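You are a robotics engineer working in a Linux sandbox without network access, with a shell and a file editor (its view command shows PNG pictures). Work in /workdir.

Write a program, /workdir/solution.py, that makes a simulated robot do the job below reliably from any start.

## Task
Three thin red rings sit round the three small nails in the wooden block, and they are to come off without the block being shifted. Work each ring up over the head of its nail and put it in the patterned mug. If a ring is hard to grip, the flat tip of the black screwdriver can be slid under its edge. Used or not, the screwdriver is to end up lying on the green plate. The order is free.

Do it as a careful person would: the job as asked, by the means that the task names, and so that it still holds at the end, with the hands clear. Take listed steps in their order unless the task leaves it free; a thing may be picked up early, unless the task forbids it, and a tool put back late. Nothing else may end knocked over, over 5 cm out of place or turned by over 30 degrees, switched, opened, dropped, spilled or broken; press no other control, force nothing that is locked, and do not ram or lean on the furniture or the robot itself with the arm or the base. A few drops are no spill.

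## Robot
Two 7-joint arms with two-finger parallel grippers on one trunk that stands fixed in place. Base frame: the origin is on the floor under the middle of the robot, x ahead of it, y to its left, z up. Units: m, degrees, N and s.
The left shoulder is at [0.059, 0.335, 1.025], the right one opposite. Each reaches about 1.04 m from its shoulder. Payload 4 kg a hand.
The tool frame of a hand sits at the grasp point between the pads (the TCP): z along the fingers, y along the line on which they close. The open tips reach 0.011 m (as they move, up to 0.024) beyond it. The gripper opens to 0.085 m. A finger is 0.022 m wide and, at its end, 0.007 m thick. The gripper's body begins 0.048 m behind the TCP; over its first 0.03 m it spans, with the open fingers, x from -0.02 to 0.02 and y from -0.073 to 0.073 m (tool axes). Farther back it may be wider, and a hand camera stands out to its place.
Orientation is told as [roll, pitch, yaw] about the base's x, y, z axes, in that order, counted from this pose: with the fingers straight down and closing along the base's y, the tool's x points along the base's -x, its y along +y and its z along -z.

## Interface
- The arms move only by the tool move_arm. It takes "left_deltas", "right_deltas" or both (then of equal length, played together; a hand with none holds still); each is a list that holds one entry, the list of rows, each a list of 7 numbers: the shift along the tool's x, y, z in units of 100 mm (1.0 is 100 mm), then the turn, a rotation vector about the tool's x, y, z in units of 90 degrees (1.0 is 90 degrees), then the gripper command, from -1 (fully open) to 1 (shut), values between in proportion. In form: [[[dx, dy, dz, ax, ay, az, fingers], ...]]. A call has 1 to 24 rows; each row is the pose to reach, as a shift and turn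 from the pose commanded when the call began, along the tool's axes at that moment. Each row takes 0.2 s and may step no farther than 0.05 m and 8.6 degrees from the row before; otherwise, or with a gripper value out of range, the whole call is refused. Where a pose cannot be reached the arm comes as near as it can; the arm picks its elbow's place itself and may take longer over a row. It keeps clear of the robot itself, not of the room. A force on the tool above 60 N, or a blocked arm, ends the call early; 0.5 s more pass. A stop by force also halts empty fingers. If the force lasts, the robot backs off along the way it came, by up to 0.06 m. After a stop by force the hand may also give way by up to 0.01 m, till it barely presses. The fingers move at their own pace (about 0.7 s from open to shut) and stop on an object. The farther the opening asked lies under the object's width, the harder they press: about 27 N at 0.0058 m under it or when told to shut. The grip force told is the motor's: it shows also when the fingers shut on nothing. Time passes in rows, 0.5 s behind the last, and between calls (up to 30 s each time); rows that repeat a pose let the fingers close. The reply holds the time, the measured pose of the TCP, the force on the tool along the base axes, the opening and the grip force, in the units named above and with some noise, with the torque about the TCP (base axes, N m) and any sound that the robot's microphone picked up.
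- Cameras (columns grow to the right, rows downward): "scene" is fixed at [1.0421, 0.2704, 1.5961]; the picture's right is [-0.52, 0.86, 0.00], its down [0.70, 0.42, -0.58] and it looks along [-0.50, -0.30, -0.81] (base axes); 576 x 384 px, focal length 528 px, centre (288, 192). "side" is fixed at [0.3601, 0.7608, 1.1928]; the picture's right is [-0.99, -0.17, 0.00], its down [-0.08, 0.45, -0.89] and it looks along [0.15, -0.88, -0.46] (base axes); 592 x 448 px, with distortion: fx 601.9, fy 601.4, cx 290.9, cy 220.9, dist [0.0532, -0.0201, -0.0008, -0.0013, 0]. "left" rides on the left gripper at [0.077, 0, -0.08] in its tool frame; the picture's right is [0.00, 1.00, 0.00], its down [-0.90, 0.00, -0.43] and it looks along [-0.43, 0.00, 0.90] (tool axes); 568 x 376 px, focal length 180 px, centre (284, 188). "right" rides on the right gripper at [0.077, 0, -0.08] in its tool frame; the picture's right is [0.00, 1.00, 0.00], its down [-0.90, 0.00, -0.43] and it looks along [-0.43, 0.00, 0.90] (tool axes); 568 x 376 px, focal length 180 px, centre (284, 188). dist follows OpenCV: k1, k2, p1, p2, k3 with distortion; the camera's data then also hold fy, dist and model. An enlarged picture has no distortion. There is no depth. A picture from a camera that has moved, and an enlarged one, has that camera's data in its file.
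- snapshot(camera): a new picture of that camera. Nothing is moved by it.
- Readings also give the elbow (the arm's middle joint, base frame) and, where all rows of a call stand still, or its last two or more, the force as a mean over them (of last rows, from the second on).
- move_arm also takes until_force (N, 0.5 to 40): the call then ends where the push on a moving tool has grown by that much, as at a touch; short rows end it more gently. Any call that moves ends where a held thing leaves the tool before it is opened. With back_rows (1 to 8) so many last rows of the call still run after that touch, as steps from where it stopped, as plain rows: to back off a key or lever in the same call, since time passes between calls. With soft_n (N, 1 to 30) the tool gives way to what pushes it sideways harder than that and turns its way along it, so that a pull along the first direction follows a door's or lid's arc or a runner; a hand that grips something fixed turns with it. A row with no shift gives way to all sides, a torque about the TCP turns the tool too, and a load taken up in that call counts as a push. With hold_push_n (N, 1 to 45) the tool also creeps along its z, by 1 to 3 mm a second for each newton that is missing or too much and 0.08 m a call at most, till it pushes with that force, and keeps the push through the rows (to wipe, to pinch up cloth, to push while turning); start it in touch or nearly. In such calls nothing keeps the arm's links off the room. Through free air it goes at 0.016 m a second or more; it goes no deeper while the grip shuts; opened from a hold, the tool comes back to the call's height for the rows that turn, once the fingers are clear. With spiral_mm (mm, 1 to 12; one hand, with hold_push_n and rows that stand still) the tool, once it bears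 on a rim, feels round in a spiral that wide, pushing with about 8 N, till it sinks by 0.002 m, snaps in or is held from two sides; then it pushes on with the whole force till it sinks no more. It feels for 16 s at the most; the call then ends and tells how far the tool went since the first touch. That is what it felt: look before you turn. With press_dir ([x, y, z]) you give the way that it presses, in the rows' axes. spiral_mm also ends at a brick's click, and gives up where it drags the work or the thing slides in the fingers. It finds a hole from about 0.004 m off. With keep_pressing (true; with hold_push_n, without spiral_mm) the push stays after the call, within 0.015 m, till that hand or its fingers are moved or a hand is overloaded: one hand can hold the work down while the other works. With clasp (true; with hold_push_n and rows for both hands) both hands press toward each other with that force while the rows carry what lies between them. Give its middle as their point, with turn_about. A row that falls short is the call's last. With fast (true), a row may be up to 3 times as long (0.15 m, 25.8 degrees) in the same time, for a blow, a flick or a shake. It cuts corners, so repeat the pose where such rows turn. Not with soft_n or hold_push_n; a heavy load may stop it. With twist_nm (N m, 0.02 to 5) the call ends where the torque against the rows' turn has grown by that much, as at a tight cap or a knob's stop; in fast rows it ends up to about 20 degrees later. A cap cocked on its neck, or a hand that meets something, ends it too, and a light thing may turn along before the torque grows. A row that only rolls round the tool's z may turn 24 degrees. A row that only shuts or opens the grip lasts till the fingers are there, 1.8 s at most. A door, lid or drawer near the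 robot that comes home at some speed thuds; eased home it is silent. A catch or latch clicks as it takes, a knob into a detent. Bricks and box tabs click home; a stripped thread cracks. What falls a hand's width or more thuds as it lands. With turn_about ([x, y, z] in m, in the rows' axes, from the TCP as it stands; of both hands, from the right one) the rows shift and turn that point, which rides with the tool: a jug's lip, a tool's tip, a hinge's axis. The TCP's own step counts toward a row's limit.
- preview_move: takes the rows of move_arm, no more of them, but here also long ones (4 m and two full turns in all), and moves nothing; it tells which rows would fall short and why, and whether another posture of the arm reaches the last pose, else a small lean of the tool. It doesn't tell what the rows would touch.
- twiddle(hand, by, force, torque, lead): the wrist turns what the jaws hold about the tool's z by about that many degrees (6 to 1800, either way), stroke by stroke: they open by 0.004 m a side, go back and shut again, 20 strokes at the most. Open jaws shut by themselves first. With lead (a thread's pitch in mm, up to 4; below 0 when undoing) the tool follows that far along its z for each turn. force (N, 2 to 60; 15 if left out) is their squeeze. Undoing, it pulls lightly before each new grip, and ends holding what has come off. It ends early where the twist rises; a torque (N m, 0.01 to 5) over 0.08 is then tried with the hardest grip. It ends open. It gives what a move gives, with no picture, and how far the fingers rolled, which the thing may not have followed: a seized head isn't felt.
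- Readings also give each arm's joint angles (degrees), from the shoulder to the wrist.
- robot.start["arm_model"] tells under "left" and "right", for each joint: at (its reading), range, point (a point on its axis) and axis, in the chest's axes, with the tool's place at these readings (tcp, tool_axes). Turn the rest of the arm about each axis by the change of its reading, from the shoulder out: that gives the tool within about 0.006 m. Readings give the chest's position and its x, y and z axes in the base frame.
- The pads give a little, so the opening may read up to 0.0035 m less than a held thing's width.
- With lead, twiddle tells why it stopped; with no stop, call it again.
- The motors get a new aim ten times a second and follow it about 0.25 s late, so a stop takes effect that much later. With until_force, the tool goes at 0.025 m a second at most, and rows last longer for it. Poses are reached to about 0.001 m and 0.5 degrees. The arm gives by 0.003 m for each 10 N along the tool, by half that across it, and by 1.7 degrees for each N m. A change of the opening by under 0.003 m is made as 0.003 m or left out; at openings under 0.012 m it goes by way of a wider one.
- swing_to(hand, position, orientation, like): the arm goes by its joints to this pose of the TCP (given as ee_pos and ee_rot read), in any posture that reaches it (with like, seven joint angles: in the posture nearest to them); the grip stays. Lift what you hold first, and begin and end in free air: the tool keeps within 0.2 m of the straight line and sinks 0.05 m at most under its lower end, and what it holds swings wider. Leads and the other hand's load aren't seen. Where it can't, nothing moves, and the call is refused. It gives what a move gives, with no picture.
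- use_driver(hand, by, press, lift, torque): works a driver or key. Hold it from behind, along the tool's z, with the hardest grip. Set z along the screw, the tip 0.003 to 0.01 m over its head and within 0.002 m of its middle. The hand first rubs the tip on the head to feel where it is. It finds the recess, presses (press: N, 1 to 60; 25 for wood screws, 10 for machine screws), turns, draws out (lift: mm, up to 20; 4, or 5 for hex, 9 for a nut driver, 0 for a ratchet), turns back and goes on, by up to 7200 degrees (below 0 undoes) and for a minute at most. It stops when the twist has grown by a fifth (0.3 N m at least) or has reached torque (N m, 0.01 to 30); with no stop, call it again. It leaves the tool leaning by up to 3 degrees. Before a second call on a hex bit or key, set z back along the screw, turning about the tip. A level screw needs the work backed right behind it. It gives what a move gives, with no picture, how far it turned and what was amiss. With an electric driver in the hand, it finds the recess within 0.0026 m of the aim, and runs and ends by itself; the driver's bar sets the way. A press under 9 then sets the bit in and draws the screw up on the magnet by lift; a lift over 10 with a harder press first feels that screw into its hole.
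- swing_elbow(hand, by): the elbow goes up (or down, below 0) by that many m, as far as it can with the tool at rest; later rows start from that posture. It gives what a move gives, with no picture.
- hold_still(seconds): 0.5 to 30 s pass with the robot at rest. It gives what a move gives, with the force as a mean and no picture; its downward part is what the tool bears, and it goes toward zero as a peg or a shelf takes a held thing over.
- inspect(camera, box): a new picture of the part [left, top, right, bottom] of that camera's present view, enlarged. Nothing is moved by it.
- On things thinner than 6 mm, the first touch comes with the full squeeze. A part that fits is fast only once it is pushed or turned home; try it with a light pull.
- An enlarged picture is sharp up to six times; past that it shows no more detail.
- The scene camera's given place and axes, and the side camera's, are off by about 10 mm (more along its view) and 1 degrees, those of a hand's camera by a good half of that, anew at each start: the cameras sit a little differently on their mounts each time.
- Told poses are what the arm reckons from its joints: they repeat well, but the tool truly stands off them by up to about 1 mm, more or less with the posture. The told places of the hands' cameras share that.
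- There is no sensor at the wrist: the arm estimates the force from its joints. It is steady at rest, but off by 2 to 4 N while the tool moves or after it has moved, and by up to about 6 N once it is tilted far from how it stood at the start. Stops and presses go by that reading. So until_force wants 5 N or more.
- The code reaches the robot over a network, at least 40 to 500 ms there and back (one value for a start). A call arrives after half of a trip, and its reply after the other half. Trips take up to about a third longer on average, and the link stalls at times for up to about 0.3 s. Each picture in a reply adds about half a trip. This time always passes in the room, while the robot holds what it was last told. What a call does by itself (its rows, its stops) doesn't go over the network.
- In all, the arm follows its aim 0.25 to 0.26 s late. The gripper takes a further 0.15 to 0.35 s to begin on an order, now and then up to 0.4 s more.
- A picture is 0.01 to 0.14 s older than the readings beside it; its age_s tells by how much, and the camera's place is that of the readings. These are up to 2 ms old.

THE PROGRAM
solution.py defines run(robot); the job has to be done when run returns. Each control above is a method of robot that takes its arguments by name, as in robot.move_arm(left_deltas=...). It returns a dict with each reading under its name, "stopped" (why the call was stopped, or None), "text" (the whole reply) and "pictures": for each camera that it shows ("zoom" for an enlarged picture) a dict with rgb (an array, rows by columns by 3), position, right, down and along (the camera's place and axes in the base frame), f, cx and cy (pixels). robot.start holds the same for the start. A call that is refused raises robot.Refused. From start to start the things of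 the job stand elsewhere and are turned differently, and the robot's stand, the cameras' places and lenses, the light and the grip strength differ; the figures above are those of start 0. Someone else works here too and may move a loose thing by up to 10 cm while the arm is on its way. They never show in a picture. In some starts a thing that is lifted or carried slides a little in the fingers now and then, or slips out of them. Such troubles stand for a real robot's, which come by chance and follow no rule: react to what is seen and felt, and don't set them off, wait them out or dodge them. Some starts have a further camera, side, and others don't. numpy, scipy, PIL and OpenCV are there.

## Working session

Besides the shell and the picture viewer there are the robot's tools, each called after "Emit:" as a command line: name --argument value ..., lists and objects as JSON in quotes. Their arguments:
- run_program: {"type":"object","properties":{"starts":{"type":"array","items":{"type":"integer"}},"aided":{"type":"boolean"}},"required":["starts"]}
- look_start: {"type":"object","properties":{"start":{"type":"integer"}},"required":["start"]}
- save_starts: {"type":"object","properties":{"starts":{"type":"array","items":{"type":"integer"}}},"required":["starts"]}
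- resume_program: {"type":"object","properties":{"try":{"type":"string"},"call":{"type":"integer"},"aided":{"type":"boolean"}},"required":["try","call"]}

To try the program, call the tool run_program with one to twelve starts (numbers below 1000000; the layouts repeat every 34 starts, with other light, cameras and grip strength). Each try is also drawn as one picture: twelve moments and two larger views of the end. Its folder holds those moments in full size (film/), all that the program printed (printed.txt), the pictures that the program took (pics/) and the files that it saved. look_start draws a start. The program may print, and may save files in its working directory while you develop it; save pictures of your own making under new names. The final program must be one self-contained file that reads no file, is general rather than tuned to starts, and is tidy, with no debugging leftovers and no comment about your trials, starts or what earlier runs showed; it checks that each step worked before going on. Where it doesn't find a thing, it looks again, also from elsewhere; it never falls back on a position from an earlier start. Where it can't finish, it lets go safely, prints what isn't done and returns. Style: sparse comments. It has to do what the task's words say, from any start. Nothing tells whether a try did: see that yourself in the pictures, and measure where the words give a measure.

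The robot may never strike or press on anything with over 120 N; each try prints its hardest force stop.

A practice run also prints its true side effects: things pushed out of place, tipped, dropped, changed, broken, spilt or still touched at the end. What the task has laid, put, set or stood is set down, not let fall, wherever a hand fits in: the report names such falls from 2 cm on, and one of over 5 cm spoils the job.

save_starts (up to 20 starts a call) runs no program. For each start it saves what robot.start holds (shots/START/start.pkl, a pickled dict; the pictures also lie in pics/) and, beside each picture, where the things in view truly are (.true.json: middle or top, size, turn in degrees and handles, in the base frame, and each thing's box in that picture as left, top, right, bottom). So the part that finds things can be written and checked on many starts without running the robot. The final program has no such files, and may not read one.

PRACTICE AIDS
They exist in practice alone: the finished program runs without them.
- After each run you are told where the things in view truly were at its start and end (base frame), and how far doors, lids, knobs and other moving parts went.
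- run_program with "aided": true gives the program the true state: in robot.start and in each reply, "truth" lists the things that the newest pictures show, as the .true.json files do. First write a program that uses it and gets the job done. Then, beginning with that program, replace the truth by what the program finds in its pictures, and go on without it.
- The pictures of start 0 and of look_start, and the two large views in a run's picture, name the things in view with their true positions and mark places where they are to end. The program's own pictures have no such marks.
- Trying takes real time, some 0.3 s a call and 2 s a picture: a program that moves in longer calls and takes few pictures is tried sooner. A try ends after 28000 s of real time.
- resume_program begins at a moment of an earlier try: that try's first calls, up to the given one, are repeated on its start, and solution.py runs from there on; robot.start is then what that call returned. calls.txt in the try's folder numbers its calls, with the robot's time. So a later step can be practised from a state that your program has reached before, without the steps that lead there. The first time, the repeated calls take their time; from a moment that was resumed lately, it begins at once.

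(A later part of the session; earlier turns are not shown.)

```bash
cd /workdir && cat src/d_bench.py
```

```text
def disc_distance(points, centre, radius, top):
    return np.hypot(np.maximum(apart(points, centre) - radius, 0), np.maximum(points[:, 2] - top, 0))


class Bench:
    """What is known of the things on the table, and the choice of hand poses among them."""

    def __init__(self):
        self.table = 0.0
        self.places = {}
        self.rings = []

    @property
    def cruise(self):
        """A height of the TCP at which the hand passes over all the job's things."""
        return self.table + BLOCK_H + 0.078

    def set_block(self, rings):
        self.table = rings[0, 2] - RING_H / 2 - BLOCK_H
        self.places[BLOCK] = Fit(rings.mean(axis=0), heading(rings[2] - rings[0]))

    def spot(self, kind):
        p = self.places[kind].p
        return at_height(p, (self.ground(p) if kind is DRIVER else self.table) + kind.height)

    def frame(self, kind):
        return Pose(self.spot(kind), turn(self.places[kind].yaw))

    def nails(self):
        return placed(np.outer([-1, 0, 1], [NAIL_PITCH, 0, 0]), self.frame(BLOCK))

    def ground(self, p):
        return self.table + np.interp(apart(p, self.places[PLATE].p), *PLATE_PROFILE, right=0.0)

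    def off_block(self, points):
        top, R = self.frame(BLOCK)
        half = np.array([BLOCK_L, BLOCK_W, BLOCK_H]) / 2
        return norm(np.maximum(np.abs((points - top) @ R + half * UP) - half, 0), axis=-1)

    def ring_place(self, view, pixel):
        """Where a ring seen at this pixel lies: on the block, the plate or the table."""
        p = view.onto(pixel, self.table + BLOCK_H + RING_H / 2)
        if self.off_block(p) > RING_H:
            for _ in range(3):
                p = view.onto(pixel, self.ground(p) + RING_H / 2)
        return p

    def clearance(self, points, ignore):
        points = points[points[:, 2] < self.cruise]
        mug, (grip, R) = self.spot(MUG), self.frame(DRIVER)
        gaps = [self.off_block(points), disc_distance(points, mug, MUG_R, mug[2]),
                disc_distance(points, mug, MUG_R + 0.03, mug[2] - 0.01)]
        gaps += [disc_distance(points, nail, HEAD_R, nail[2] + NAIL_H) for nail in self.nails()]
        gaps += [disc_distance(points, ring.p, RING_R, ring.p[2] + RING_H) for ring in self.rings]
        over_plate = apart(points, self.places[PLATE].p) < PLATE_R + 0.003
        if ignore is not DRIVER:
            local = (points - grip) @ R
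            along = np.clip(local[:, 0], HANDLE_PROFILE[0][0], DRIVER_TIP)
            gaps.append(norm(local - np.outer(along, [1, 0, 0]), axis=1)
                        - np.interp(along, *HANDLE_PROFILE, right=0.004))
        gaps.append(np.where(over_plate, points[:, 2] - self.ground(points), 1.0))
        return np.min(gaps, initial=1.0)

    def known_room(self, arm):
        """Half-planes bounding the area spanned by the shoulder and the things: beyond it may be a wall."""
        corners = [placed(block_outline().points, self.frame(BLOCK)), self.spot(MUG) + MUG_R * spokes(8),
                   self.spot(PLATE) + PLATE_R * spokes(16), arm.shoulder + 0.15 * spokes(6),
                   self.spot(DRIVER) + 0.05 * spokes(6)]
        return ConvexHull(np.vstack(corners)[:, :2]).equations

    def transit(self, arm, poses):
        """Up, across and down to the first pose, then straight on through the others."""
        if apart(arm.pose.p, poses[0].p) < 0.03:
            return poses
        z = min(max(arm.pose.p[2], poses[0].p[2]), self.cruise)
        low = [pose for pose in (arm.pose, poses[0]) if pose.p[2] < z - 0.005]
        return [raised_to(pose, z) for pose in low] + poses

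    def choose(self, arm, options, body, ignore=None):
        """Of (cost, poses) options, the best that the arm can follow with room around `body`."""
        room = self.known_room(arm)
        queue = [(cost + arm.effort(poses), i, False, poses) for i, (cost, poses) in enumerate(options)]
        queue = [entry for entry in queue if np.isfinite(entry[0])]
        heapq.heapify(queue)
        refused = []
        while queue and len(refused) < 12:
            cost, i, weighed, poses = heapq.heappop(queue)
            if any(angle_between(R, poses[-1].R) < 10 for R in refused):
                continue
            way = self.transit(arm, poses)
            if weighed:
                if arm.can_follow(way):
                    return poses
                refused.append(poses[-1].R)
                continue
            end = placed(body, poses[-1])
            gap = self.clearance(end, ignore)
            if gap > 0.002:
                gap = self.clearance(np.vstack([placed(body, pose) for pose in arm.route(way, 0.02)]), ignore)
            if gap > 0.002:
                outside = (end[:, :2] @ room[:, :2].T + room[:, 2]).max()
                cost += max(0, 0.008 - gap) / 0.002 + max(0, outside) / 0.03
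                heapq.heappush(queue, (cost, i, True, poses))
        raise NoWay(f"the {arm.name} arm has no clear way")

    def vantage(self, arm, point, z, stance=None):
        """A pose at height z from which the hand camera sees the point."""
        options = []
        for option in product(range(-180, 180, 20), range(-32, 33, 8), range(-32, 33, 8)):
            if norm(option[1:]) > 36:
                continue
            R = facing(option)
            off = np.subtract(option, option[:1] + (0, 0) if stance is None else stance)
            pose = backed_to(Pose(point - 0.045 * R[:, 0], R), z)
            options.append((abs(wrap(off[0])) / 20 + norm(off[1:]) / 8, [pose]))
        return self.choose(arm, options, hand_points(arm.width))

    def rest_plan(self, arm):
        """A pose high up in front of the arm's own shoulder."""
        options = [(abs(x - 0.33) / 0.05 + lean / 15,
                    [Pose(at_height(arm.shoulder + [x, 0, 0], self.table + 0.385), facing((yaw, lean, 0)))])
                   for x, yaw, lean in product((0.33, 0.39), range(-180, 180, 20), (0, 15))]
        return self.choose(arm, options, hand_points(arm.width))

    def ring_plan(self, arm, ring):
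        """Poses over a ring and just short of the surface under it, with both fingertips level."""
        fingers, options = hand_points(RING_OPEN), []
        yaws = range(0, 360, 10) if ring.yaw is None else ring.yaw + np.array([80, 90, 100, 260, 270, 280])
        for yaw, pitch in product(yaws, (0, 3, -3, 6, -6, 10, -10, 15, -15, 22, -22)):
            R = turn(yaw, pitch) @ DOWN
            pinch = np.array([-0.005 * np.clip(pitch / 10, -1, 1), 0, tip_reach(2 * RING_R)])
            z = ring.p[2] - RING_H / 2 + 0.008 - (fingers @ R[2]).min()
            p = ring.p - R @ pinch
            options.append((abs(pitch) / 5, [Pose(at_height(p, self.cruise), R), Pose(at_height(p, z), R)]))
        return self.choose(arm, options, fingers)

    def mug_plan(self, arm):
        """Poses with the mug in full view, and with the fingertips just above its mouth."""
        mouth, options = self.spot(MUG), []
        for yaw, pitch in product(range(0, 360, 10), range(-24, 25, 4)):
            R = turn(yaw, pitch) @ DOWN
            centre = mouth - 0.006 * R[:, 2]
            hover = backed_to(Pose(centre - 0.025 * R[:, 0], R), self.cruise)
            options.append((abs(pitch) / 8, [hover, Pose(at_height(centre, mouth[2] + 0.038), R)]))
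        return self.choose(arm, options, hand_points(arm.width))

    def driver_plan(self, arm):
        """Poses over the handle and astride it, the fingertips as deep as the table allows."""
        (grip, level), fingers, options = self.frame(DRIVER), hand_points(DRIVER_OPEN), []
        for flip, roll, pitch in product((0, 180), range(-30, 31, 3), range(-40, 41, 5)):
            R = level @ turn(flip, 0, roll) @ turn(0, pitch) @ DOWN
            pose = backed_to(Pose(grip, R), grip[2] - HANDLE_R + 0.0035 - (fingers @ R[2]).min())
            depth = tip_reach(2 * HANDLE_R) - norm(pose.p - grip)
            if depth > 0.001:
                cost = max(0, 0.012 - depth) / 0.003 + abs(roll) / 15 + abs(pitch) / 15
                options.append((cost, [backed_to(pose, self.cruise), pose]))
        return self.choose(arm, options, fingers, DRIVER)

    def plate_plan(self, arm, held):
        """A low way round the block to the plate for a screwdriver that sits at `held` in the tool frame."""
        along, options = self.frame(BLOCK).R[:, 0], []
        for yaw, roll, pitch in product(range(0, 360, 15), range(-20, 21, 5), (0, -4)):
            R = turn(yaw, pitch, roll) @ held.R.T
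            p = self.spot(PLATE) - DRIVER_OFFSET * turn(yaw)[:, 0]
            ready = Pose(at_height(p, self.table + DRIVER_REST + 0.014) - R @ held.p, R)
            if not np.isfinite(arm.effort([ready])):
                continue
            for rise, share in ((0.026, 0.0), (0.026, 0.7), (0.026, 1.0), (0.06, 0.0), (0.115, 0.0)):
                hover = shifted(ready, rise * UP)
                corner = arm.pose.p + share * along * (along @ (hover.p - arm.pose.p))
                cost = abs(roll) / 8 + abs(pitch) / 4 + share / 2 + rise / 0.03
                options.append((cost, [Pose(at_height(corner, hover.p[2]), arm.pose.R), hover, ready]))
        body = np.vstack([hand_points(arm.width), placed(driver_points(), held)])
        return self.choose(arm, options, body, DRIVER)

    def driver_on_plate(self):
        ends = placed(np.outer([-0.03, DRIVER_MIDDLE, DRIVER_TIP - 0.03], [1, 0, 0]), self.frame(DRIVER))
        return np.all(apart(ends, self.spot(PLATE)) < [PLATE_R, PLATE_R / 2, PLATE_R + 0.01])
```

```bash
cd /workdir && cat src/e_job.py
```

```text
class Job:
    def __init__(self, robot):
        self.robot = robot
        self.arms = [Arm(robot, name) for name in ("left", "right")]
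        self.bench = Bench()
        self.held = None
        self.row_whole = True
        self.delivered = 0

    def take_stock(self):
        """Rough places of all the things, from the views that the robot has at hand."""
        bench = self.bench
        for shift in ((0, 0, 0), (0, 0, 0), (0.08, -0.12, 0), (-0.16, 0, 0), (0, 0.24, 0)):
            for arm in self.arms:
                if any(shift) and arm.can_follow([shifted(arm.pose, shift)]):
                    arm.move([shifted(arm.pose, shift)])
            views = [arm.look() for arm in self.arms] + [self.scene_view()]
            rows = [row for row in map(find_ring_row, views) if row is not None]
            if rows:
                break
        else:
            raise Setback("the rings on the block were not found")
        bench.set_block(min(rows, key=lambda row: sum(norm(row[1] - other[1]) for other in rows)))
        for kind in (PLATE, MUG, DRIVER):
            near = at_height(bench.spot(BLOCK), bench.table + kind.height)
            bench.places[kind] = Fit(likely_places(kind, views, near)[0])

    def scene_view(self):
        return View(self.robot.snapshot(camera="scene")["pictures"]["scene"])

    def use_arm_for(self, *points):
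        """Take the arm that is nearest to these points, with the other one out of its way."""
        usable = [arm for arm in self.arms if arm.fix is not None or self.row_whole]
        self.arm = min(usable, key=lambda arm: max(apart(points, arm.shoulder)) + 0.1 * arm.balks)
        self.park(self.arms[self.arm is self.arms[0]])
        if self.arm.fix is None:
            self.calibrate()

    def park(self, arm):
        self.rise(arm)
        if apart(arm.pose.p, arm.shoulder + [0.36, 0, 0]) > 0.04 or arm.pose.p[2] < self.bench.table + 0.37:
            with suppress(Setback):
                arm.move(self.bench.rest_plan(arm))

    def rise(self, arm):
        if arm.pose.p[2] < self.bench.cruise - 0.005:
            ways = [backed_to(arm.pose, self.bench.cruise)], [raised_to(arm.pose, self.bench.cruise)]
            arm.move(min(ways, key=arm.effort), 0.02)

    def go(self, poses):
        self.arm.move(self.bench.transit(self.arm, poses), 0.025 if self.arm.load else 0.04)
        self.arm.check_load()

    def calibrate(self):
        """Find how the hand camera really sits, from four views of the three rings."""
        arm, bench = self.arm, self.bench
        views = [self.see_ring_row()]
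        rings = bench.nails() + UP * RING_H / 2
        azimuth = heading(rings[1] - arm.shoulder)
        way = -np.sign(arm.roll) * arm.roll_sign
        first = arm.twist(arm.pose) + azimuth + way * max(abs(arm.roll) - 135, 0)
        for k in range(3):
            # The lean swings against the yaw, so that each view tilts the hand in another way.
            stance = (first + 70 * k * way, *(18 * turn(azimuth - 60 * (k - 1) * way)[:2, 0]))
            self.go(bench.vantage(arm, rings[1], rings[1, 2] + 0.11, stance))
            views.append(arm.look(rings[1], NAIL_PITCH + 0.05))
        fix = None
        for search in (0.03, 0.005):
            sightings = []
            for view, (index, ring) in product([View(v.picture, fix) for v in views], enumerate(rings)):
                fit = find_ring(view, ring, search)
                if fit and fit.support > 0.6:
                    sightings.append((view, view.project(fit.p), index))
            if len(sightings) < 9:
                raise Setback("too few rings were seen to calibrate the hand camera")
            fix, rings, miss = solve_mount(sightings, rings)
        if miss > 0.002:
            raise Setback("the views of the rings disagree")
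        arm.fix = fix
        bench.set_block(rings)
        bench.rings = [Fit(p, None) for p in rings]

    def see_ring_row(self):
        for _ in self.outlooks(self.bench.spot(BLOCK)):
            view = self.arm.look(self.bench.spot(BLOCK), 0.22)
            row = find_ring_row(view)
            if row is not None:
                self.bench.set_block(row)
                return view
        raise Setback("the three rings were not seen from above")

    def outlooks(self, point):
        """Move the hand camera high over a point, then over places around the block."""
        bench, arm = self.bench, self.arm
        self.rise(arm)
        around = bench.spot(BLOCK) + 0.17 * spokes(4) @ bench.frame(BLOCK).R.T
        for target in [point] + sorted(around, key=lambda p: apart(p, point)):
            try:
                poses = bench.vantage(arm, target, bench.table + 0.27)
            except NoWay:
                continue
            self.go(poses)
            yield

    def sight(self, kind):
        """Look where a thing was and, unless it is plainly there, as far as someone may have moved it."""
        near, fits = self.bench.spot(kind), []
        for search in (0.02, 0.13):
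            if not fits or fits[0].support < 0.7:
                fits += filter(None, [kind.find(self.arm.look(near, kind.radius + search + 0.01), near, search)])
        if fits:
            self.bench.places[kind] = fits[-1] if fits[-1].support > fits[0].support + 0.05 else fits[0]
        return bool(fits)

    def locate(self, kind):
        bench = self.bench
        for _ in self.outlooks(bench.spot(kind)):
            if self.sight(kind):
                return
            near = at_height(bench.spot(BLOCK), bench.table + kind.height)
            for p in likely_places(kind, [self.arm.look(), self.scene_view()], near):
                fit = kind.find(self.arm.look(p, kind.radius + 0.05), p, 0.04)
                if fit:
                    bench.places[kind] = fit
                    return
        raise Setback(f"the {kind.name} was not found")

    def track(self, kind):
        """Find a thing again; tell whether it was seen without moving the hand."""
        if self.sight(kind):
            return True
        self.locate(kind)
        return False

    def check_block(self):
        known = self.bench.places[BLOCK]
        if self.sight(BLOCK) and apart(known.p, self.bench.spot(BLOCK)) < 0.008:
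            self.bench.places[BLOCK] = known

    def close_in(self, plan, look, slack=0.012):
        """Hover as `plan` says until what `look` sees from there no longer changes the plan."""
        arm, seen = self.arm, False
        for _ in range(5):
            *way, hover, last = plan()
            if seen and norm(hover.p - arm.pose.p) < slack and angle_between(hover.R, arm.pose.R) < 12:
                return hover, last
            self.go(way + [hover])
            seen = look()
        raise Setback("the hand did not settle over its goal")

    def put_driver_on_plate(self):
        bench = self.bench
        if not self.arm.load:
            self.use_arm_for(bench.spot(DRIVER), bench.spot(PLATE))
            if self.driver_is_on_plate():
                return
            self.pick_driver()
        self.lay_driver()
        if not self.driver_is_on_plate():
            raise Setback("the screwdriver does not lie well on the plate")

    def driver_is_on_plate(self):
        self.locate(DRIVER)
        self.track(PLATE)
        return self.bench.driver_on_plate()

    def pick_driver(self):
        arm, bench = self.arm, self.bench
        self.sight(MUG)
        arm.set_fingers(DRIVER_OPEN)

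        def look():
            self.check_block()
            return self.track(DRIVER)

        hover, grasp = self.close_in(lambda: bench.driver_plan(arm), look)
        arm.move([hover])
        if arm.move([backed(grasp, 0.008)], 0.005, guard=8):
            raise Setback("the fingers met something on the way to the handle")
        if arm.feel(backed(grasp, -0.001), 0.002, 6):
            arm.move([backed(arm.pose, 0.0025)])
        arm.set_fingers(0.0)
        if not 0.026 < arm.width < 0.039:
            raise Setback("the handle is not between the fingers")
        arm.load = DRIVER.name
        grip, R = bench.frame(DRIVER)
        x = arm.pose.R.T @ R[:, 0] * [1, 0, 1]
        y = np.array([0, -np.sign(x[0]), 0])
        x /= norm(x)
        self.held = Pose((grip - arm.pose.p) @ arm.pose.R * [1, 0, 1], np.column_stack([x, y, np.cross(x, y)]))
        arm.move([backed(arm.pose, 0.04)], 0.008)
        arm.check_load()

    def lay_driver(self):
        arm, bench = self.arm, self.bench
        _, ready = self.close_in(lambda: bench.plate_plan(arm, self.held), lambda: self.track(PLATE), 0.018)
        if not arm.feel(ready, 0.004, 6):
            arm.feel(shifted(ready, -0.015 * UP), 0.0015, 5)
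        arm.check_load()
        self.let_go(DRIVER_OPEN)
        self.rise(arm)

    def let_go(self, opening):
        arm = self.arm
        if arm.load == DRIVER.name:
            self.bench.places[DRIVER] = Fit(placed(self.held.p, arm.pose), heading(arm.pose.R @ self.held.R[:, 0]))
        arm.set_fingers(opening)
        arm.load = None

    def put_rings_in_mug(self):
        bench = self.bench
        while True:
            if not self.arm.load:
                self.use_arm_for(*[ring.p for ring in bench.rings] or [bench.spot(BLOCK)], bench.spot(MUG))
                if not bench.rings and not self.search_rings():
                    return
                self.pick_ring()
            self.drop_ring()

    def see_ring(self, near):
        view = self.arm.look(near, 0.04)
        by_block = self.bench.off_block(near) < 0.03
        return find_ring(view, near, 0.015) or by_block and find_cocked_ring(view, near, 0.015)

    def search_rings(self):
        """Look for rings outside the mug: all round while one is missing, else just over the block."""
        arm, bench = self.arm, self.bench
        for _ in islice(self.outlooks(bench.spot(BLOCK)), 1 if self.delivered >= 3 else None):
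            self.check_block()
            self.sight(MUG)
            view, mouth = arm.look(), bench.spot(MUG)
            for pixel, width in view.red_blobs():
                p = bench.ring_place(view, pixel)
                in_mug = apart(view.onto(pixel, mouth[2]), mouth) < MUG_R
                sized = 0.4 < width * view.grain(p) / (2 * RING_R) < 1.8
                if sized and not in_mug and apart(p, bench.spot(BLOCK)) < 0.45:
                    ring = self.see_ring(p)
                    if ring and all(apart(ring.p, other.p) > 0.006 for other in bench.rings):
                        bench.rings.append(ring)
            if bench.rings:
                return True
        return False

    def pick_ring(self):
        arm, bench = self.arm, self.bench
        ring, *bench.rings = sorted(bench.rings, key=lambda fit: apart(fit.p, bench.spot(MUG)))
        arm.set_fingers(RING_OPEN)

        def look():
            nonlocal ring
            ring = self.see_ring(ring.p)
            if not ring:
                raise Setback("the ring is not where it was")
            return True

        _, ready = self.close_in(lambda: bench.ring_plan(arm, ring), look)
        arm.move([shifted(ready, 0.035 * UP)], 0.02)
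        if arm.move([ready], 0.005, guard=8):
            raise Setback("the fingers met something on the way to the ring")
        if not arm.feel(shifted(ready, -0.024 * UP), 0.002, 5):
            raise Setback("the fingers found no surface under the ring")
        arm.move([shifted(arm.pose, 0.001 * UP)])
        arm.set_fingers(RING_GRIP)
        if not RING_GRIP + 0.002 < arm.width < 2 * RING_R + 0.003:
            raise Setback("the ring is not between the fingers")
        arm.load, self.row_whole = "ring", False
        self.work_over_head(ring)

    def off_nail(self, ring):
        """How far the gripped ring has to go to be centred on the nail that it lies round."""
        if ring.yaw is not None or min(apart(self.bench.nails(), ring.p)) > RING_R:
            return np.zeros(3)
        view = self.arm.look(ring.p + UP * NAIL_H / 2, 0.03)
        gripped = find_ring(view, ring.p + UP * RING_RIDE, 0.005) or ring
        head = find_nail_head(view, ring.p + UP * (NAIL_H - RING_H / 2), 0.008)
        return np.zeros(3) if head is None else at_height(head - gripped.p, 0.0)

    def work_over_head(self, ring):
        """Lift the ring, centred on its nail; if it catches, lay it back."""
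        arm, start, centring = self.arm, self.arm.pose, self.off_nail(ring)
        arm.move([shifted(start, 0.003 * UP), shifted(start, centring + 0.007 * UP)], 0.002)
        if arm.move([shifted(start, centring + 0.034 * UP)], 0.003, guard=6):
            arm.feel(shifted(start, centring), 0.003, 8)
            self.let_go(RING_OPEN)
            raise Setback("the ring caught on the nail's head")
        arm.check_load()

    def confirm_mug(self):
        mouth = self.bench.spot(MUG)
        if not find_mug(self.arm.look(mouth, MUG_R + 0.02), mouth, 0.003, least=0.2):
            raise Setback("the mug is no longer under the fingers")

    def drop_ring(self):
        arm, bench = self.arm, self.bench
        self.rise(arm)
        _, ready = self.close_in(lambda: bench.mug_plan(arm), lambda: self.track(MUG))
        arm.move([ready], 0.012)
        self.confirm_mug()
        arm.feel(shifted(ready, -0.043 * UP), 0.003, 5)
        if arm.pose.p[2] > ready.p[2] - 0.03:
            raise Setback("the fingers did not get into the mug")
        self.confirm_mug()
        arm.check_load()
        arm.set_fingers(RING_RELEASE)
        arm.set_fingers(RING_GRIP)
        if arm.grips():
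            raise Setback("the ring stayed between the fingers")
        arm.load = None
        self.delivered += 1
        arm.move([ready], 0.008)
        self.rise(arm)

    def recover(self):
        """After a setback: unless the hand still has its load, free it and get it clear."""
        arm = self.arm
        if not (arm.load and arm.grips()):
            self.bench.rings = []
            self.let_go(arm.width + 0.008 if arm.opening <= RING_GRIP else arm.opening)
            self.rise(arm)

    def set_down(self):
        """Lower whatever is still in the hand until it rests, and leave it."""
        arm = self.arm
        if arm.load:
            with suppress(Setback):
                arm.feel(raised_to(arm.pose, self.bench.table), 0.004, 5)
            self.let_go(arm.width + 0.008)
            self.rise(arm)

    def persist(self, step, tries):
        troubles = (Setback, self.robot.Refused)
        for _ in range(tries):
            try:
                step()
                return True
            except troubles as setback:
                print(f"Setback: {setback}.")
                self.arm.balks += isinstance(setback, NoWay)
                with suppress(*troubles):
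                    self.recover()
        with suppress(*troubles):
            self.set_down()
        return False


def run(robot):
    job = Job(robot)
    if not job.persist(job.take_stock, 2):
        print("Not done: the rings are still on their nails, and the screwdriver is not on the plate.")
        return
    job.persist(job.put_driver_on_plate, 10)
    cleared = job.persist(job.put_rings_in_mug, 20)
    laid = job.persist(job.put_driver_on_plate, 5)
    job.persist(lambda: job.park(job.arm), 2)
    if not cleared:
        print(f"Not done: only {job.delivered} of the three rings were put in the mug.")
    elif job.delivered < 3:
        print("Not sure: a ring slipped and was not found again. It may have fallen into the mug.")
    if not laid:
        print("Not done: the screwdriver is not known to lie on the plate.")
```

```bash
cd /workdir && ls runs | tail -20; ls runs/018_start60; sed -n 72,77p runs/018_start60/calls.txt | cut -c1-1500; echo; grep -h -A1 "g=5.*touch" runs/016*/log.txt | grep -v '^--' | cut -c1-200 | head -70
```

```text
013_start43
013_start44
013_start45
013_start46
013_start47
014_start46
015_start46
016_start48
016_start49
016_start50
016_start52
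016_start53
016_start54
017_start55
017_start56
017_start57
017_start58
018_start59
018_start60
018_start61
calls.txt
film
film.png
finds.pkl
log.txt
pics
printed.txt
solution.py
72 92.3 s move_arm
73 94.3 s move_arm
74 96.1 s move_arm
75 97.4 s move_arm
76 98.7 s move_arm
77 99.3 s preview_move

  [44] t=54.6 r rows=10 g=5 p=[0.7457, -0.1692, 0.7065] r=[0.1, -0.4, -0.4] F=[1.4, 1.1, 0.7] w=0.0339 f=40.4 j7=151.1 STOP stopped in row 10 (right hand): touch
  [45] t=56.2 r rows=3 g=None p=[0.7455, -0.1692, 0.7062] r=[0.1, -0.4, -0.3] F=[0.7, 1.1, -0.2] w=0.0459 f=0.1 j7=151.1
  [72] t=89.3 l rows=13 g=5 p=[0.4792, 0.0994, 0.7705] r=[-0.1, -0.1, 150.0] F=[-0.7, -0.3, 0.6] w=0.0363 f=0.5 j7=5.3 STOP stopped in row 7 (left hand): touch
  [73] t=90.2 l rows=1 g=None p=[0.4791, 0.0994, 0.7712] r=[-0.2, -0.1, 150.0] F=[-0.8, -0.1, -0.3] w=0.036 f=0.0 j7=5.3
  [101] t=125.6 l rows=12 g=5 p=[0.5366, 0.0424, 0.7704] r=[0.1, -0.1, 120.4] F=[-0.1, 0.3, -0.7] w=0.036 f=0.2 j7=26.3 STOP stopped in row 8 (left hand): touch
  [102] t=126.5 l rows=1 g=None p=[0.5364, 0.0427, 0.7714] r=[0.2, -0.1, 120.4] F=[-1.6, 0.0, -2.2] w=0.036 f=0.1 j7=26.4
  [127] t=161.1 l rows=12 g=5 p=[0.5924, -0.0133, 0.7705] r=[-0.1, -0.1, 119.8] F=[-1.3, 1.8, 0.7] w=0.0357 f=0.0 j7=25.5 STOP stopped in row 10 (left hand): touch
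  [128] t=162.0 l rows=1 g=None p=[0.5929, -0.0126, 0.7712] r=[-0.2, -0.1, 119.9] F=[0.5, 1.4, -2.9] w=0.0357 f=0.0 j7=25.5
  [74] t=109.4 l rows=12 g=5 p=[0.6289, 0.0205, 0.7698] r=[0.0, 0.1, 150.1] F=[-2.0, -3.5, 3.5] w=0.0363 f=0.1 j7=2.0 STOP stopped in row 7 (left hand): touch
  [75] t=110.4 l rows=1 g=None p=[0.6289, 0.0207, 0.7708] r=[-0.1, 0.2, 150.1] F=[0.3, -2.7, 1.1] w=0.0363 f=0.1 j7=1.9
  [100] t=151.4 l rows=12 g=5 p=[0.5731, 0.0765, 0.7699] r=[0.0, 0.0, 130.1] F=[-0.2, -1.6, 1.1] w=0.0363 f=0.5 j7=20.8 STOP stopped in row 9 (left hand): touch
  [101] t=152.5 l rows=1 g=None p=[0.5726, 0.077, 0.7709] r=[0.0, 0.1, 130.1] F=[0.7, -2.5, 0.4] w=0.0363 f=0.0 j7=20.8
  [113] t=170.3 l rows=15 g=5 p=[0.762, 0.1343, 0.7696] r=[0.1, 4.0, 140.3] F=[1.2, -2.0, -0.6] w=0.0248 f=18.2 j7=24.7 STOP stopped in row 5 (left hand): touch
  [114] find_mug s=0.01 -> [0.7624 0.1336 0.7397] yaw=0.0 gr=0.0 sup=0.54 ERR [ 0.4 -0.1] (0.1s)
  [135] t=202.0 l rows=12 g=5 p=[0.516, 0.1341, 0.7702] r=[-0.1, 0.1, 130.0] F=[-0.4, 0.0, 2.6] w=0.0357 f=0.1 j7=22.1 STOP stopped in row 7 (left hand): touch
  [136] t=203.1 l rows=1 g=None p=[0.516, 0.1339, 0.7713] r=[-0.1, 0.1, 130.0] F=[-0.2, -0.8, 1.2] w=0.0357 f=0.0 j7=22.1
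  [42] t=55.3 r rows=11 g=5 p=[0.7922, -0.1522, 0.7076] r=[10.0, -0.3, -45.1] F=[1.1, -0.5, 0.9] w=0.0336 f=29.6 j7=110.9 STOP stopped in row 11 (right hand): touch
  [43] t=57.0 r rows=3 g=None p=[0.7915, -0.1514, 0.7075] r=[10.0, -0.3, -45.1] F=[0.9, -0.3, -0.7] w=0.046 f=0.1 j7=110.6
  [70] t=91.4 l rows=13 g=5 p=[0.5154, 0.064, 0.7703] r=[0.1, -0.2, 129.6] F=[-1.6, 0.3, 1.2] w=0.0357 f=0.1 j7=-2.8 STOP stopped in row 7 (left hand): touch
  [71] t=92.3 l rows=1 g=None p=[0.5155, 0.064, 0.7712] r=[0.1, -0.2, 129.7] F=[-1.7, 0.3, 0.3] w=0.0357 f=0.2 j7=-2.7
  [96] t=129.1 l rows=13 g=5 p=[0.5722, 0.0072, 0.7702] r=[-0.2, -0.2, 130.2] F=[0.6, -0.6, 0.5] w=0.0359 f=0.0 j7=0.0 STOP stopped in row 9 (left hand): touch
  [97] t=130.0 l rows=1 g=None p=[0.5722, 0.0073, 0.7712] r=[-0.3, -0.2, 130.2] F=[0.6, -0.3, 0.6] w=0.0359 f=0.0 j7=0.0
  [122] t=168.9 l rows=13 g=5 p=[0.6291, -0.0488, 0.77] r=[0.0, 0.0, 129.7] F=[-0.5, -0.4, 3.1] w=0.0359 f=0.1 j7=6.4 STOP stopped in row 9 (left hand): touch
  [123] t=169.8 l rows=1 g=None p=[0.629, -0.0488, 0.7712] r=[0.0, -0.1, 129.7] F=[-0.9, -0.3, 1.3] w=0.0359 f=0.0 j7=6.4
  [96] t=111.2 l rows=13 g=5 p=[0.4807, 0.0972, 0.7698] r=[0.0, 0.2, 129.9] F=[-0.7, -1.5, 3.3] w=0.0363 f=0.2 j7=0.3 STOP stopped in row 7 (left hand): touch
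  [97] t=112.0 l rows=1 g=None p=[0.4806, 0.0975, 0.7708] r=[0.0, 0.2, 129.9] F=[-1.0, -1.6, 2.2] w=0.0363 f=0.0 j7=0.3
  [122] t=144.4 l rows=12 g=5 p=[0.5376, 0.0404, 0.7698] r=[0.0, 0.1, 130.1] F=[-1.3, -1.3, 3.3] w=0.0359 f=0.0 j7=2.3 STOP stopped in row 8 (left hand): touch
  [123] t=145.2 l rows=1 g=None p=[0.5372, 0.0416, 0.7704] r=[0.1, 0.2, 130.0] F=[-1.2, -1.9, 1.3] w=0.0359 f=0.1 j7=2.3
  [148] t=179.5 l rows=12 g=5 p=[0.5944, -0.015, 0.7697] r=[0.0, -0.1, 130.1] F=[-0.1, 0.6, 2.6] w=0.0359 f=0.2 j7=5.6 STOP stopped in row 7 (left hand): touch
  [149] t=180.3 l rows=1 g=None p=[0.5944, -0.0149, 0.7706] r=[0.0, 0.0, 130.1] F=[-0.2, 0.1, 1.0] w=0.0359 f=0.0 j7=5.6
  [67] t=78.5 r rows=10 g=5 p=[0.7376, -0.107, 0.6974] r=[-0.1, 0.1, -60.1] F=[0.5, -2.4, 1.3] w=0.0336 f=33.5 j7=93.6 STOP stopped in row 10 (right hand): touch
  [68] t=80.3 r rows=3 g=None p=[0.7376, -0.107, 0.6974] r=[0.0, 0.1, -60.1] F=[0.5, -2.6, 0.6] w=0.0463 f=0.0 j7=93.7
  [95] t=113.3 l rows=12 g=5 p=[0.4808, 0.0997, 0.7698] r=[-0.1, 0.1, 150.2] F=[0.7, 0.1, 2.0] w=0.0364 f=0.1 j7=0.7 STOP stopped in row 7 (left hand): touch
  [96] t=114.1 l rows=1 g=None p=[0.4808, 0.0999, 0.7708] r=[-0.1, 0.2, 150.2] F=[0.5, 0.1, 1.0] w=0.0364 f=0.0 j7=0.6
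  [121] t=148.4 l rows=13 g=5 p=[0.5377, 0.0426, 0.7697] r=[-0.2, 0.0, 89.9] F=[1.0, -0.4, 1.5] w=0.036 f=0.5 j7=47.0 STOP stopped in row 6 (left hand): touch
  [122] t=149.2 l rows=1 g=None p=[0.5378, 0.0427, 0.7706] r=[-0.2, 0.0, 90.0] F=[0.7, -0.5, 0.6] w=0.036 f=0.0 j7=47.0
  [147] t=186.2 l rows=12 g=5 p=[0.5934, -0.0153, 0.7698] r=[0.1, -0.1, 90.2] F=[1.6, 0.6, 0.4] w=0.036 f=0.0 j7=47.8 STOP stopped in row 9 (left hand): touch
  [148] t=187.1 l rows=1 g=None p=[0.5933, -0.0153, 0.7698] r=[0.1, 0.0, 90.2] F=[1.9, 0.5, 0.4] w=0.036 f=0.2 j7=47.8
  [45] t=66.0 r rows=10 g=5 p=[0.7523, -0.2727, 0.7044] r=[0.0, 0.4, -119.7] F=[-1.3, -2.3, 2.7] w=0.032 f=43.7 j7=40.1 STOP stopped in row 10 (right hand): touch
  [46] t=67.8 r rows=3 g=None p=[0.7517, -0.2723, 0.7042] r=[0.0, -0.1, -119.7] F=[-0.1, -1.2, 0.7] w=0.0461 f=0.1 j7=40.0
  [73] t=103.2 l rows=12 g=5 p=[0.5726, 0.0076, 0.7699] r=[0.1, -0.1, 150.1] F=[0.2, -0.1, -0.1] w=0.0365 f=0.3 j7=-3.6 STOP stopped in row 8 (left hand): touch
  [74] t=104.2 l rows=1 g=None p=[0.5725, 0.0074, 0.7711] r=[0.2, -0.1, 150.1] F=[0.2, -0.4, -0.1] w=0.0365 f=0.1 j7=-3.5
  [99] t=143.8 l rows=12 g=5 p=[0.6294, -0.0486, 0.7703] r=[0.2, 0.1, 110.0] F=[1.1, 1.1, 2.2] w=0.036 f=0.1 j7=32.5 STOP stopped in row 9 (left hand): touch
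  [100] t=144.9 l rows=1 g=None p=[0.6294, -0.0484, 0.7712] r=[0.2, 0.1, 110.0] F=[1.1, 0.6, 0.0] w=0.036 f=0.1 j7=32.6
  [125] t=183.6 l rows=12 g=5 p=[0.5167, 0.0648, 0.7703] r=[0.3, 0.2, 110.1] F=[-0.3, 0.8, 2.9] w=0.0355 f=0.1 j7=31.0 STOP stopped in row 7 (left hand): touch
  [126] t=184.6 l rows=1 g=None p=[0.5162, 0.0637, 0.7714] r=[0.3, 0.3, 110.1] F=[0.0, 1.6, 0.1] w=0.0355 f=0.0 j7=30.9
```

```bash
cd /workdir && cat src/b_vision.py
```

```text
class View:
    """A picture with its camera; `fix` (shift, rotation vector) corrects the told camera pose."""

    def __init__(self, picture, fix=None, hand=()):
        self.picture = picture
        self.f = picture["f"]
        self.centre = np.array([picture["cx"], picture["cy"]]) - 0.5
        self.eye, self.axes = camera_pose(picture, np.zeros(6) if fix is None else fix)
        rgb = np.asarray(picture["rgb"], np.float32)
        r, g, b = cv2.split(np.log(cv2.GaussianBlur(rgb, (0, 0), 0.7) + 8))
        self.light = (r + g + b) / 3
        self.red = np.minimum(r - 2 * g + b, r - g - 0.2)
        self.green = g - r
        self.grey = b - r
        self.black = 4.5 * self.grey - 5 * self.green - self.light
        self.hidden = np.zeros(r.shape, np.uint8)
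        for part in hand:
            corners = np.clip(self.project(part), -2e4, 2e4).astype(np.int32)
            cv2.fillConvexPoly(self.hidden, cv2.convexHull(corners), 1)

    def project(self, points):
        local = (points - self.eye) @ self.axes
        return self.centre + self.f * local[..., :2] / np.maximum(local[..., 2:], 1e-3)

    def ray(self, pixel):
        return np.append((pixel - self.centre) / self.f, 1.0)

    def onto(self, pixel, z):
        return hit_level(self.eye, self.axes @ self.ray(pixel), z)

    def grain(self, point):
        """The size of a pixel at this point."""
        return max((point - self.eye) @ self.axes[:, 2], 0.02) / self.f

    def sample(self, field, points, blur=0.0):
        """A field's values at a 2-D array of points; NaN where they are not in sight."""
        sigma = min(blur / self.grain(points.reshape(-1, 3).mean(axis=0)), 4.0)
        if sigma > 0.4:
            field = cv2.GaussianBlur(field, (0, 0), sigma)
        field = np.where(self.hidden, np.nan, field).astype(np.float32)
        return cv2.remap(field, self.project(points).astype(np.float32), None, cv2.INTER_LINEAR,
                         borderMode=cv2.BORDER_CONSTANT, borderValue=np.nan)

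    def red_blobs(self):
        """Centre and width, in pixels, of each red patch."""
        mask = ((self.red > 0.08) & (self.hidden == 0)).astype(np.uint8)
        mask = cv2.morphologyEx(mask, cv2.MORPH_CLOSE, np.ones((3, 3), np.uint8))
        blobs = []
        for contour in cv2.findContours(mask, cv2.RETR_EXTERNAL, cv2.CHAIN_APPROX_NONE)[0]:
            centre, radius = cv2.minEnclosingCircle(contour)
            if len(contour) >= 8:
                blobs.append((np.array(centre), 2 * radius + 1))
        return blobs


def camera_pose(picture, fix):
    axes = np.column_stack([picture["right"], picture["down"], picture["along"]])
    eye = np.asarray(picture["position"]) + axes @ fix[:3]
    return eye, axes @ Rotation.from_rotvec(fix[3:]).as_matrix()


def hit_level(eye, direction, z):
    return eye + direction * (z - eye[2]) / min(direction[2], -1e-3)


def circle(radius, n=32, thickness=0.0):
    return Outline(radius * spokes(n), spokes(n), thickness)


def block_outline():
    normals = np.repeat(spokes(4).round(), [6, 14, 6, 14], axis=0)
    along = np.concatenate([np.linspace(-0.9, 0.9, n) for n in (6, 14, 6, 14)])
    points = normals + np.cross(UP, normals) * along[:, None]
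    return Outline(points * [BLOCK_L / 2, BLOCK_W / 2, 0], normals, BLOCK_H)


class Grid:
    """A level patch of a view, on which the contrast between pairs of offsets is scored."""

    def __init__(self, view, field, centre, half, margin, step):
        self.step, self.pad = step, int(np.ceil(margin / step)) + 1
        n = int(np.ceil(half / step))
        ticks = np.arange(-n - self.pad, n + self.pad + 1) * step
        x, y = np.meshgrid(ticks, ticks, indexing="ij")
        points = centre + np.stack([x, y, 0 * x], axis=-1)
        self.values = view.sample(field, points, blur=step / 2)
        self.points = points[self.pad:-self.pad, self.pad:-self.pad]

    def at(self, offset):
        i, j = np.rint(offset[:2] / self.step).astype(int) + self.pad
        return self.values[i:i + len(self.points), j:j + len(self.points)]

    def contrast(self, high, low, full, either_way=False):
        """Mean of high minus low, with `full` contrast counting 1 and unseen pairs 0."""
        total = 0.0
        for a, b in zip(high, low):
            d = np.clip((self.at(a) - self.at(b)) / full, -1, 1)
            total = total + np.where(d == d, np.abs(d) if either_way else d, 0)
        return total / len(high)

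    def edge(self, outline, gap, full, yaw=0.0):
        inner, outer = ((outline.points + d * outline.normals) @ turn(yaw).T for d in (-gap, gap))
        return self.contrast(inner, outer, full)

    def best(self, score):
        index = np.unravel_index(np.argmax(score), score.shape)
        return self.points[index], score[index]


def fit_outline(view, field, outline, p, reach, least, yaw=0.0):
    """Snap an outline to the edge where the field falls off outward by at least `least`."""
    p = np.array(p, float)
    step = max(reach / 12, view.grain(p) / 2)
    growth = 0.0
    for shrink in (1.0, 1.0, 0.6):
        n = max(int(reach * shrink / step), 3) + 3
        arms, normals = outline.points @ turn(yaw).T, outline.normals @ turn(yaw).T
        # The far half of a slab's silhouette is its top edge, the near half its foot.
        lift = np.outer(np.sign(np.sum(normals * (p + arms - view.eye), axis=1)) * outline.thickness / 2, UP)
        steps = np.arange(-n, n + 1) * step
        rays = (p + arms + lift)[:, None] + normals[:, None] * (growth + steps)[:, None]
        values = view.sample(field, rays, blur=step / 2)
        fall = np.nan_to_num(values[:, :-4] - values[:, 4:])
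        peak = np.clip(fall.argmax(axis=1), 1, fall.shape[1] - 2)
        before, top, after = (fall[np.arange(len(fall)), peak + k] for k in (-1, 0, 1))
        between = np.clip((after - before) / np.maximum(4 * top - 2 * (before + after), 1e-6), -1, 1)
        offsets = growth + steps[peak + 2] + between * step
        seen = (top > least) & (before != 0) & (after != 0)
        if seen.sum() < 8:
            return Fit(p, yaw, growth, 0.0)
        lever = np.cross(arms, normals)[:, 2]
        design = np.column_stack([normals[:, :2], lever / 0.05, np.ones(len(arms))])
        tolerance = max(reach / 6, view.grain(p))
        weights = seen.astype(float)
        for scale in (4, 2, 1, 1, 0.5, 0.5):
            lhs = design.T * weights
            change = np.linalg.solve(lhs @ design + np.diag([0.01, 0.01, 0.01, 1]), lhs @ offsets)
            misfit = offsets - design @ change
            weights = seen / (1 + (misfit / (scale * tolerance)) ** 2) ** 2
        p[:2] += change[:2]
        yaw += np.degrees(change[2] / 0.05)
        growth = change[3]
    return Fit(p, yaw, growth, np.mean(seen & (np.abs(misfit) < tolerance)))


def edge_directions(view, *patch):
    """A grid of complex numbers: twice the angle of the local slope, with a size near 1 at a sharp edge."""
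    power, square = 0.04 ** 2, 0j
    for field in (view.light, 2 * view.green, 2 * view.grey):
        grid = Grid(view, field, *patch)
        dx, dy = np.gradient(grid.values)
        slope = np.nan_to_num(dx + 1j * dy)
        power, square = power + np.abs(slope) ** 2, square + slope ** 2
    grid.values = (gaussian_filter(square, 0.8) / gaussian_filter(power, 0.8)).astype(np.complex64)
    return grid


def find_ring_row(view):
    """Three evenly spaced rings in a level line; their known spacing gives the distance."""
    best, row = 0.08, None
    for trio in combinations(sorted(view.red_blobs(), key=lambda b: -b[1])[:20], 3):
        rays = np.array([view.onto(pixel, view.eye[2] - 1) - view.eye for pixel, _ in trio])
        order = np.argsort(norm(rays - rays.mean(axis=0), axis=1))[[1, 0, 2]]
        rays, widths = rays[order], np.array([width for _, width in trio])[order]
        length = max(norm(rays[2] - rays[0]), 1e-6)
        points = view.eye + rays * 2 * NAIL_PITCH / length
        sizes = widths * [view.grain(p) for p in points] / (2 * RING_R)
        error = norm(rays[1] - (rays[0] + rays[2]) / 2) / length
        if error < best and 0.6 < sizes.min() and sizes.max() < 1.6:
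            best, row = error, points
    return row


def find_ring(view, near, search):
    step = max(0.0006, search / 40)
    grid = Grid(view, view.red, near, search, RING_R + 0.004, step)
    score = grid.edge(circle(RING_R, 24), 0.0025, 0.5) - 0.1 * apart(grid.points, near) / search
    fit = fit_outline(view, view.red, circle(RING_R, 40, RING_H), grid.best(score)[0], 0.003, 0.08)
    return fit._replace(yaw=None) if fit.support > 0.45 and abs(fit.growth) < 0.003 else None


def find_cocked_ring(view, near, search):
    """A ring that leans or hangs shows as a red streak; the yaw is that of its level diameter."""
    grid = Grid(view, view.red, near + UP * RING_R, search + RING_R, 0, 0.0005)
    points = grid.points[grid.at(np.zeros(2)) > 0.08]
    if len(points) < 200:
        return None
    axes = np.linalg.eigh(np.cov(points.T))[1]
    low, high = np.percentile(points @ axes, [0.5, 99.5], axis=0)
    if not 0.8 < (high - low)[2] / (2 * RING_R) < 1.25:
        return None
    return Fit(at_height(axes @ (low + high) / 2, near[2]), heading(axes[:, 2]))


def find_nail_head(view, near, search):
    grid = Grid(view, view.grey, near, search, HEAD_R + 0.002, 0.0004)
    p, score = grid.best(grid.edge(circle(HEAD_R, 24), 0.0012, 0.4))
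    fit = fit_outline(view, view.grey, circle(HEAD_R, 24, 0.001), p, 0.0015, 0.08)
    return fit.p if score > 0.35 and fit.support > 0.5 and abs(fit.growth) < 0.001 else None


def block_scores(view, near, search, step):
    grid = Grid(view, -view.grey, near, search, 0.16, step)
    return grid, np.max([grid.edge(block_outline(), 0.012, 0.4, yaw) for yaw in range(0, 180, 6)], axis=0)


def find_block(view, near, search):
    grid = Grid(view, -view.grey, near, search, 0.16, 0.004)
    p, _, yaw = max((grid.best(grid.edge(block_outline(), 0.012, 0.4, yaw)) + (yaw,)
                     for yaw in range(0, 180, 4)), key=lambda found: found[1])
    fit = fit_outline(view, -view.grey, block_outline(), p - UP * BLOCK_H / 2, 0.018, 0.12, yaw)
    good = fit.support > 0.5 and abs(fit.growth) < 0.004
    return fit._replace(p=at_height(fit.p, near[2])) if good else None


def plate_scores(view, near, search, step):
    grid = Grid(view, view.green, near, search, PLATE_R + 0.01, step)
    return grid, grid.edge(circle(PLATE_R), 0.008, 0.2)


def find_plate(view, near, search):
    grid, score = plate_scores(view, near, search, 0.004)
    fit = fit_outline(view, view.green, circle(PLATE_R, 60), grid.best(score)[0], 0.012, 0.05)
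    return fit if fit.support > 0.35 and abs(fit.growth) < 0.007 else None


def mug_scores(view, near, search, step):
    grid = Grid(view, view.light, near, search, MUG_R + 0.008, step)
    rim = spokes(24) * (MUG_R + MUG_BORE) / 2
    score = 0.6 * grid.contrast(rim, spokes(24) * 0.025, 0.3)
    score += 0.2 * grid.contrast(rim, spokes(24) * 0.012, 0.6)
    score += 0.2 * grid.contrast(rim, spokes(24) * (MUG_R + 0.005), 0.15)
    return grid, score


def rim_scores(view, near, search, step):
    edges = edge_directions(view, near, search, MUG_R, step)
    return edges, sum(edges.at(radius * spoke) * np.complex64(complex(spoke[0], -spoke[1]) ** 2)
                      for spoke in spokes(48) for radius in (MUG_BORE, MUG_R)).real / 96


def find_mug(view, near, search, least=0.3):
    grid, hollow = mug_scores(view, near, search, 0.0015)
    p, _ = grid.best(hollow + rim_scores(view, near, search, 0.0015)[1])
    grid, rim = rim_scores(view, p, 0.004, 0.0005)
    p, support = grid.best(rim)
    return Fit(p, support=support) if support > least else None


def driver_matches(view, near, search, step, yaws):
    """For each yaw, the score of a black handle with sharp sides and butt, and a thin shaft in line."""
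    patch = near, search, DRIVER_TIP, step
    edges, black = edge_directions(view, *patch), Grid(view, view.black, *patch)
    on_handle, on_shaft = np.linspace(-0.036, 0.05, 9), np.linspace(0.068, 0.158, 8)

    def row(x, y):
        return np.column_stack(np.broadcast_arrays(x, y, 0.0)) @ turn(yaw).T

    def across(points):
        return -(sum(map(edges.at, points)) * np.complex64(np.exp(-2j * np.radians(yaw)))).real / len(points)

    for yaw in yaws:
        # Seen at a slant, a round thing covers more of the level plane.
        slant = np.abs((near - view.eye) @ turn(yaw)) / (view.eye - near)[2]
        sides = np.hypot(1, slant[1]) * np.array([-1, 1])
        handle = [across(row(on_handle, side * np.interp(on_handle, *HANDLE_PROFILE))) for side in sides]
        shaft = [across(row(on_shaft, side * 0.0028)) for side in sides]
        butt = -across(row(HANDLE_PROFILE[0][0] - 0.009 * slant[0], [-0.006, 0, 0.006]))
        body = [black.contrast(row(on_handle[:7:2], side * 0.009), row(on_handle[:7:2], side * 0.022), 0.5)
                for side in sides]
        neck = [black.contrast(row([0.04, 0.052], 0), row([0.072, 0.085], side * 0.011), 0.5) for side in sides]
        border = black.contrast(row(on_shaft[1::2], -0.008), row(on_shaft[1::2], 0.008), 0.8, True)
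        yield edges, (0.25 * np.minimum(*handle) + 0.3 * np.minimum(*shaft) + 0.14 * butt
                      + 0.06 * sum(body) + 0.19 * np.minimum(*neck) - 0.12 * border)


def driver_scores(view, near, search, step):
    grids, scores = zip(*driver_matches(view, near, search, step, range(0, 360, 6)))
    return grids[0], np.max(scores, axis=0)


def find_driver(view, near, search):
    p, yaw = near, 0.0
    for reach, step, turns in ((search, 0.002, np.arange(-180, 180, 3)), (0.015, 0.001, np.arange(-4, 4.5, 0.5))):
        found = [grid.best(score) for grid, score in driver_matches(view, p, reach, step, yaw + turns)]
        index = np.argmax([score for _, score in found])
        (p, score), yaw = found[index], yaw + turns[index]
    from_above = apart(view.eye, p) < 0.9 * (view.eye - p)[2]
    return Fit(p, yaw, 0.0, score) if score > 0.58 and from_above else None


BLOCK = Kind("block", BLOCK_H, 0.15, block_scores, find_block)
PLATE = Kind("plate", PLATE_H, PLATE_R, plate_scores, find_plate)
MUG = Kind("mug", MUG_H, MUG_R, mug_scores, find_mug)
DRIVER = Kind("screwdriver", HANDLE_R, DRIVER_TIP, driver_scores, find_driver)


def likely_places(kind, views, near, search=0.48, count=3):
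    """Where several views agree on a thing, best first."""
    step, total = 0.004, 0.0
    for view in views:
        grid, score = kind.scores(view, near, search, step)
        score = np.maximum(score, 0).astype(np.float32) ** 2
        total = total + cv2.dilate(score, np.ones((7, 7), np.uint8))
    total = cv2.GaussianBlur(total, (0, 0), 2) / (1 + (apart(grid.points, near) / 0.35) ** 2)
    places = []
    for _ in range(count):
        places.append(grid.best(total)[0])
        total[apart(grid.points, places[-1]) < 0.07] = 0
    return places


def solve_mount(sightings, rings):
    """The correction to a hand camera's pose, and the rings' places, from (view, pixel, ring) triples."""
    def places(x):
        return np.column_stack([x[7:].reshape(-1, 2), np.full(len(rings), x[6])])

    def residuals(x):
        points = places(x)
        misses = [x[:6] / 0.012, [(apart(points[0], points[2]) - 2 * NAIL_PITCH) / 0.001]]
        for view, pixel, index in sightings:
            eye, axes = camera_pose(view.picture, x[:6])
            local = (points[index] - eye) @ axes
            misses.append((local - view.ray(pixel) * local[2])[:2] / 0.0004)
        return np.concatenate(misses)

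    result = least_squares(residuals, np.r_[np.zeros(6), rings[0, 2], rings[:, :2].ravel()], x_scale=0.01)
    return result.x[:6], places(result.x), 0.0004 * np.abs(result.fun[7:]).max()
```

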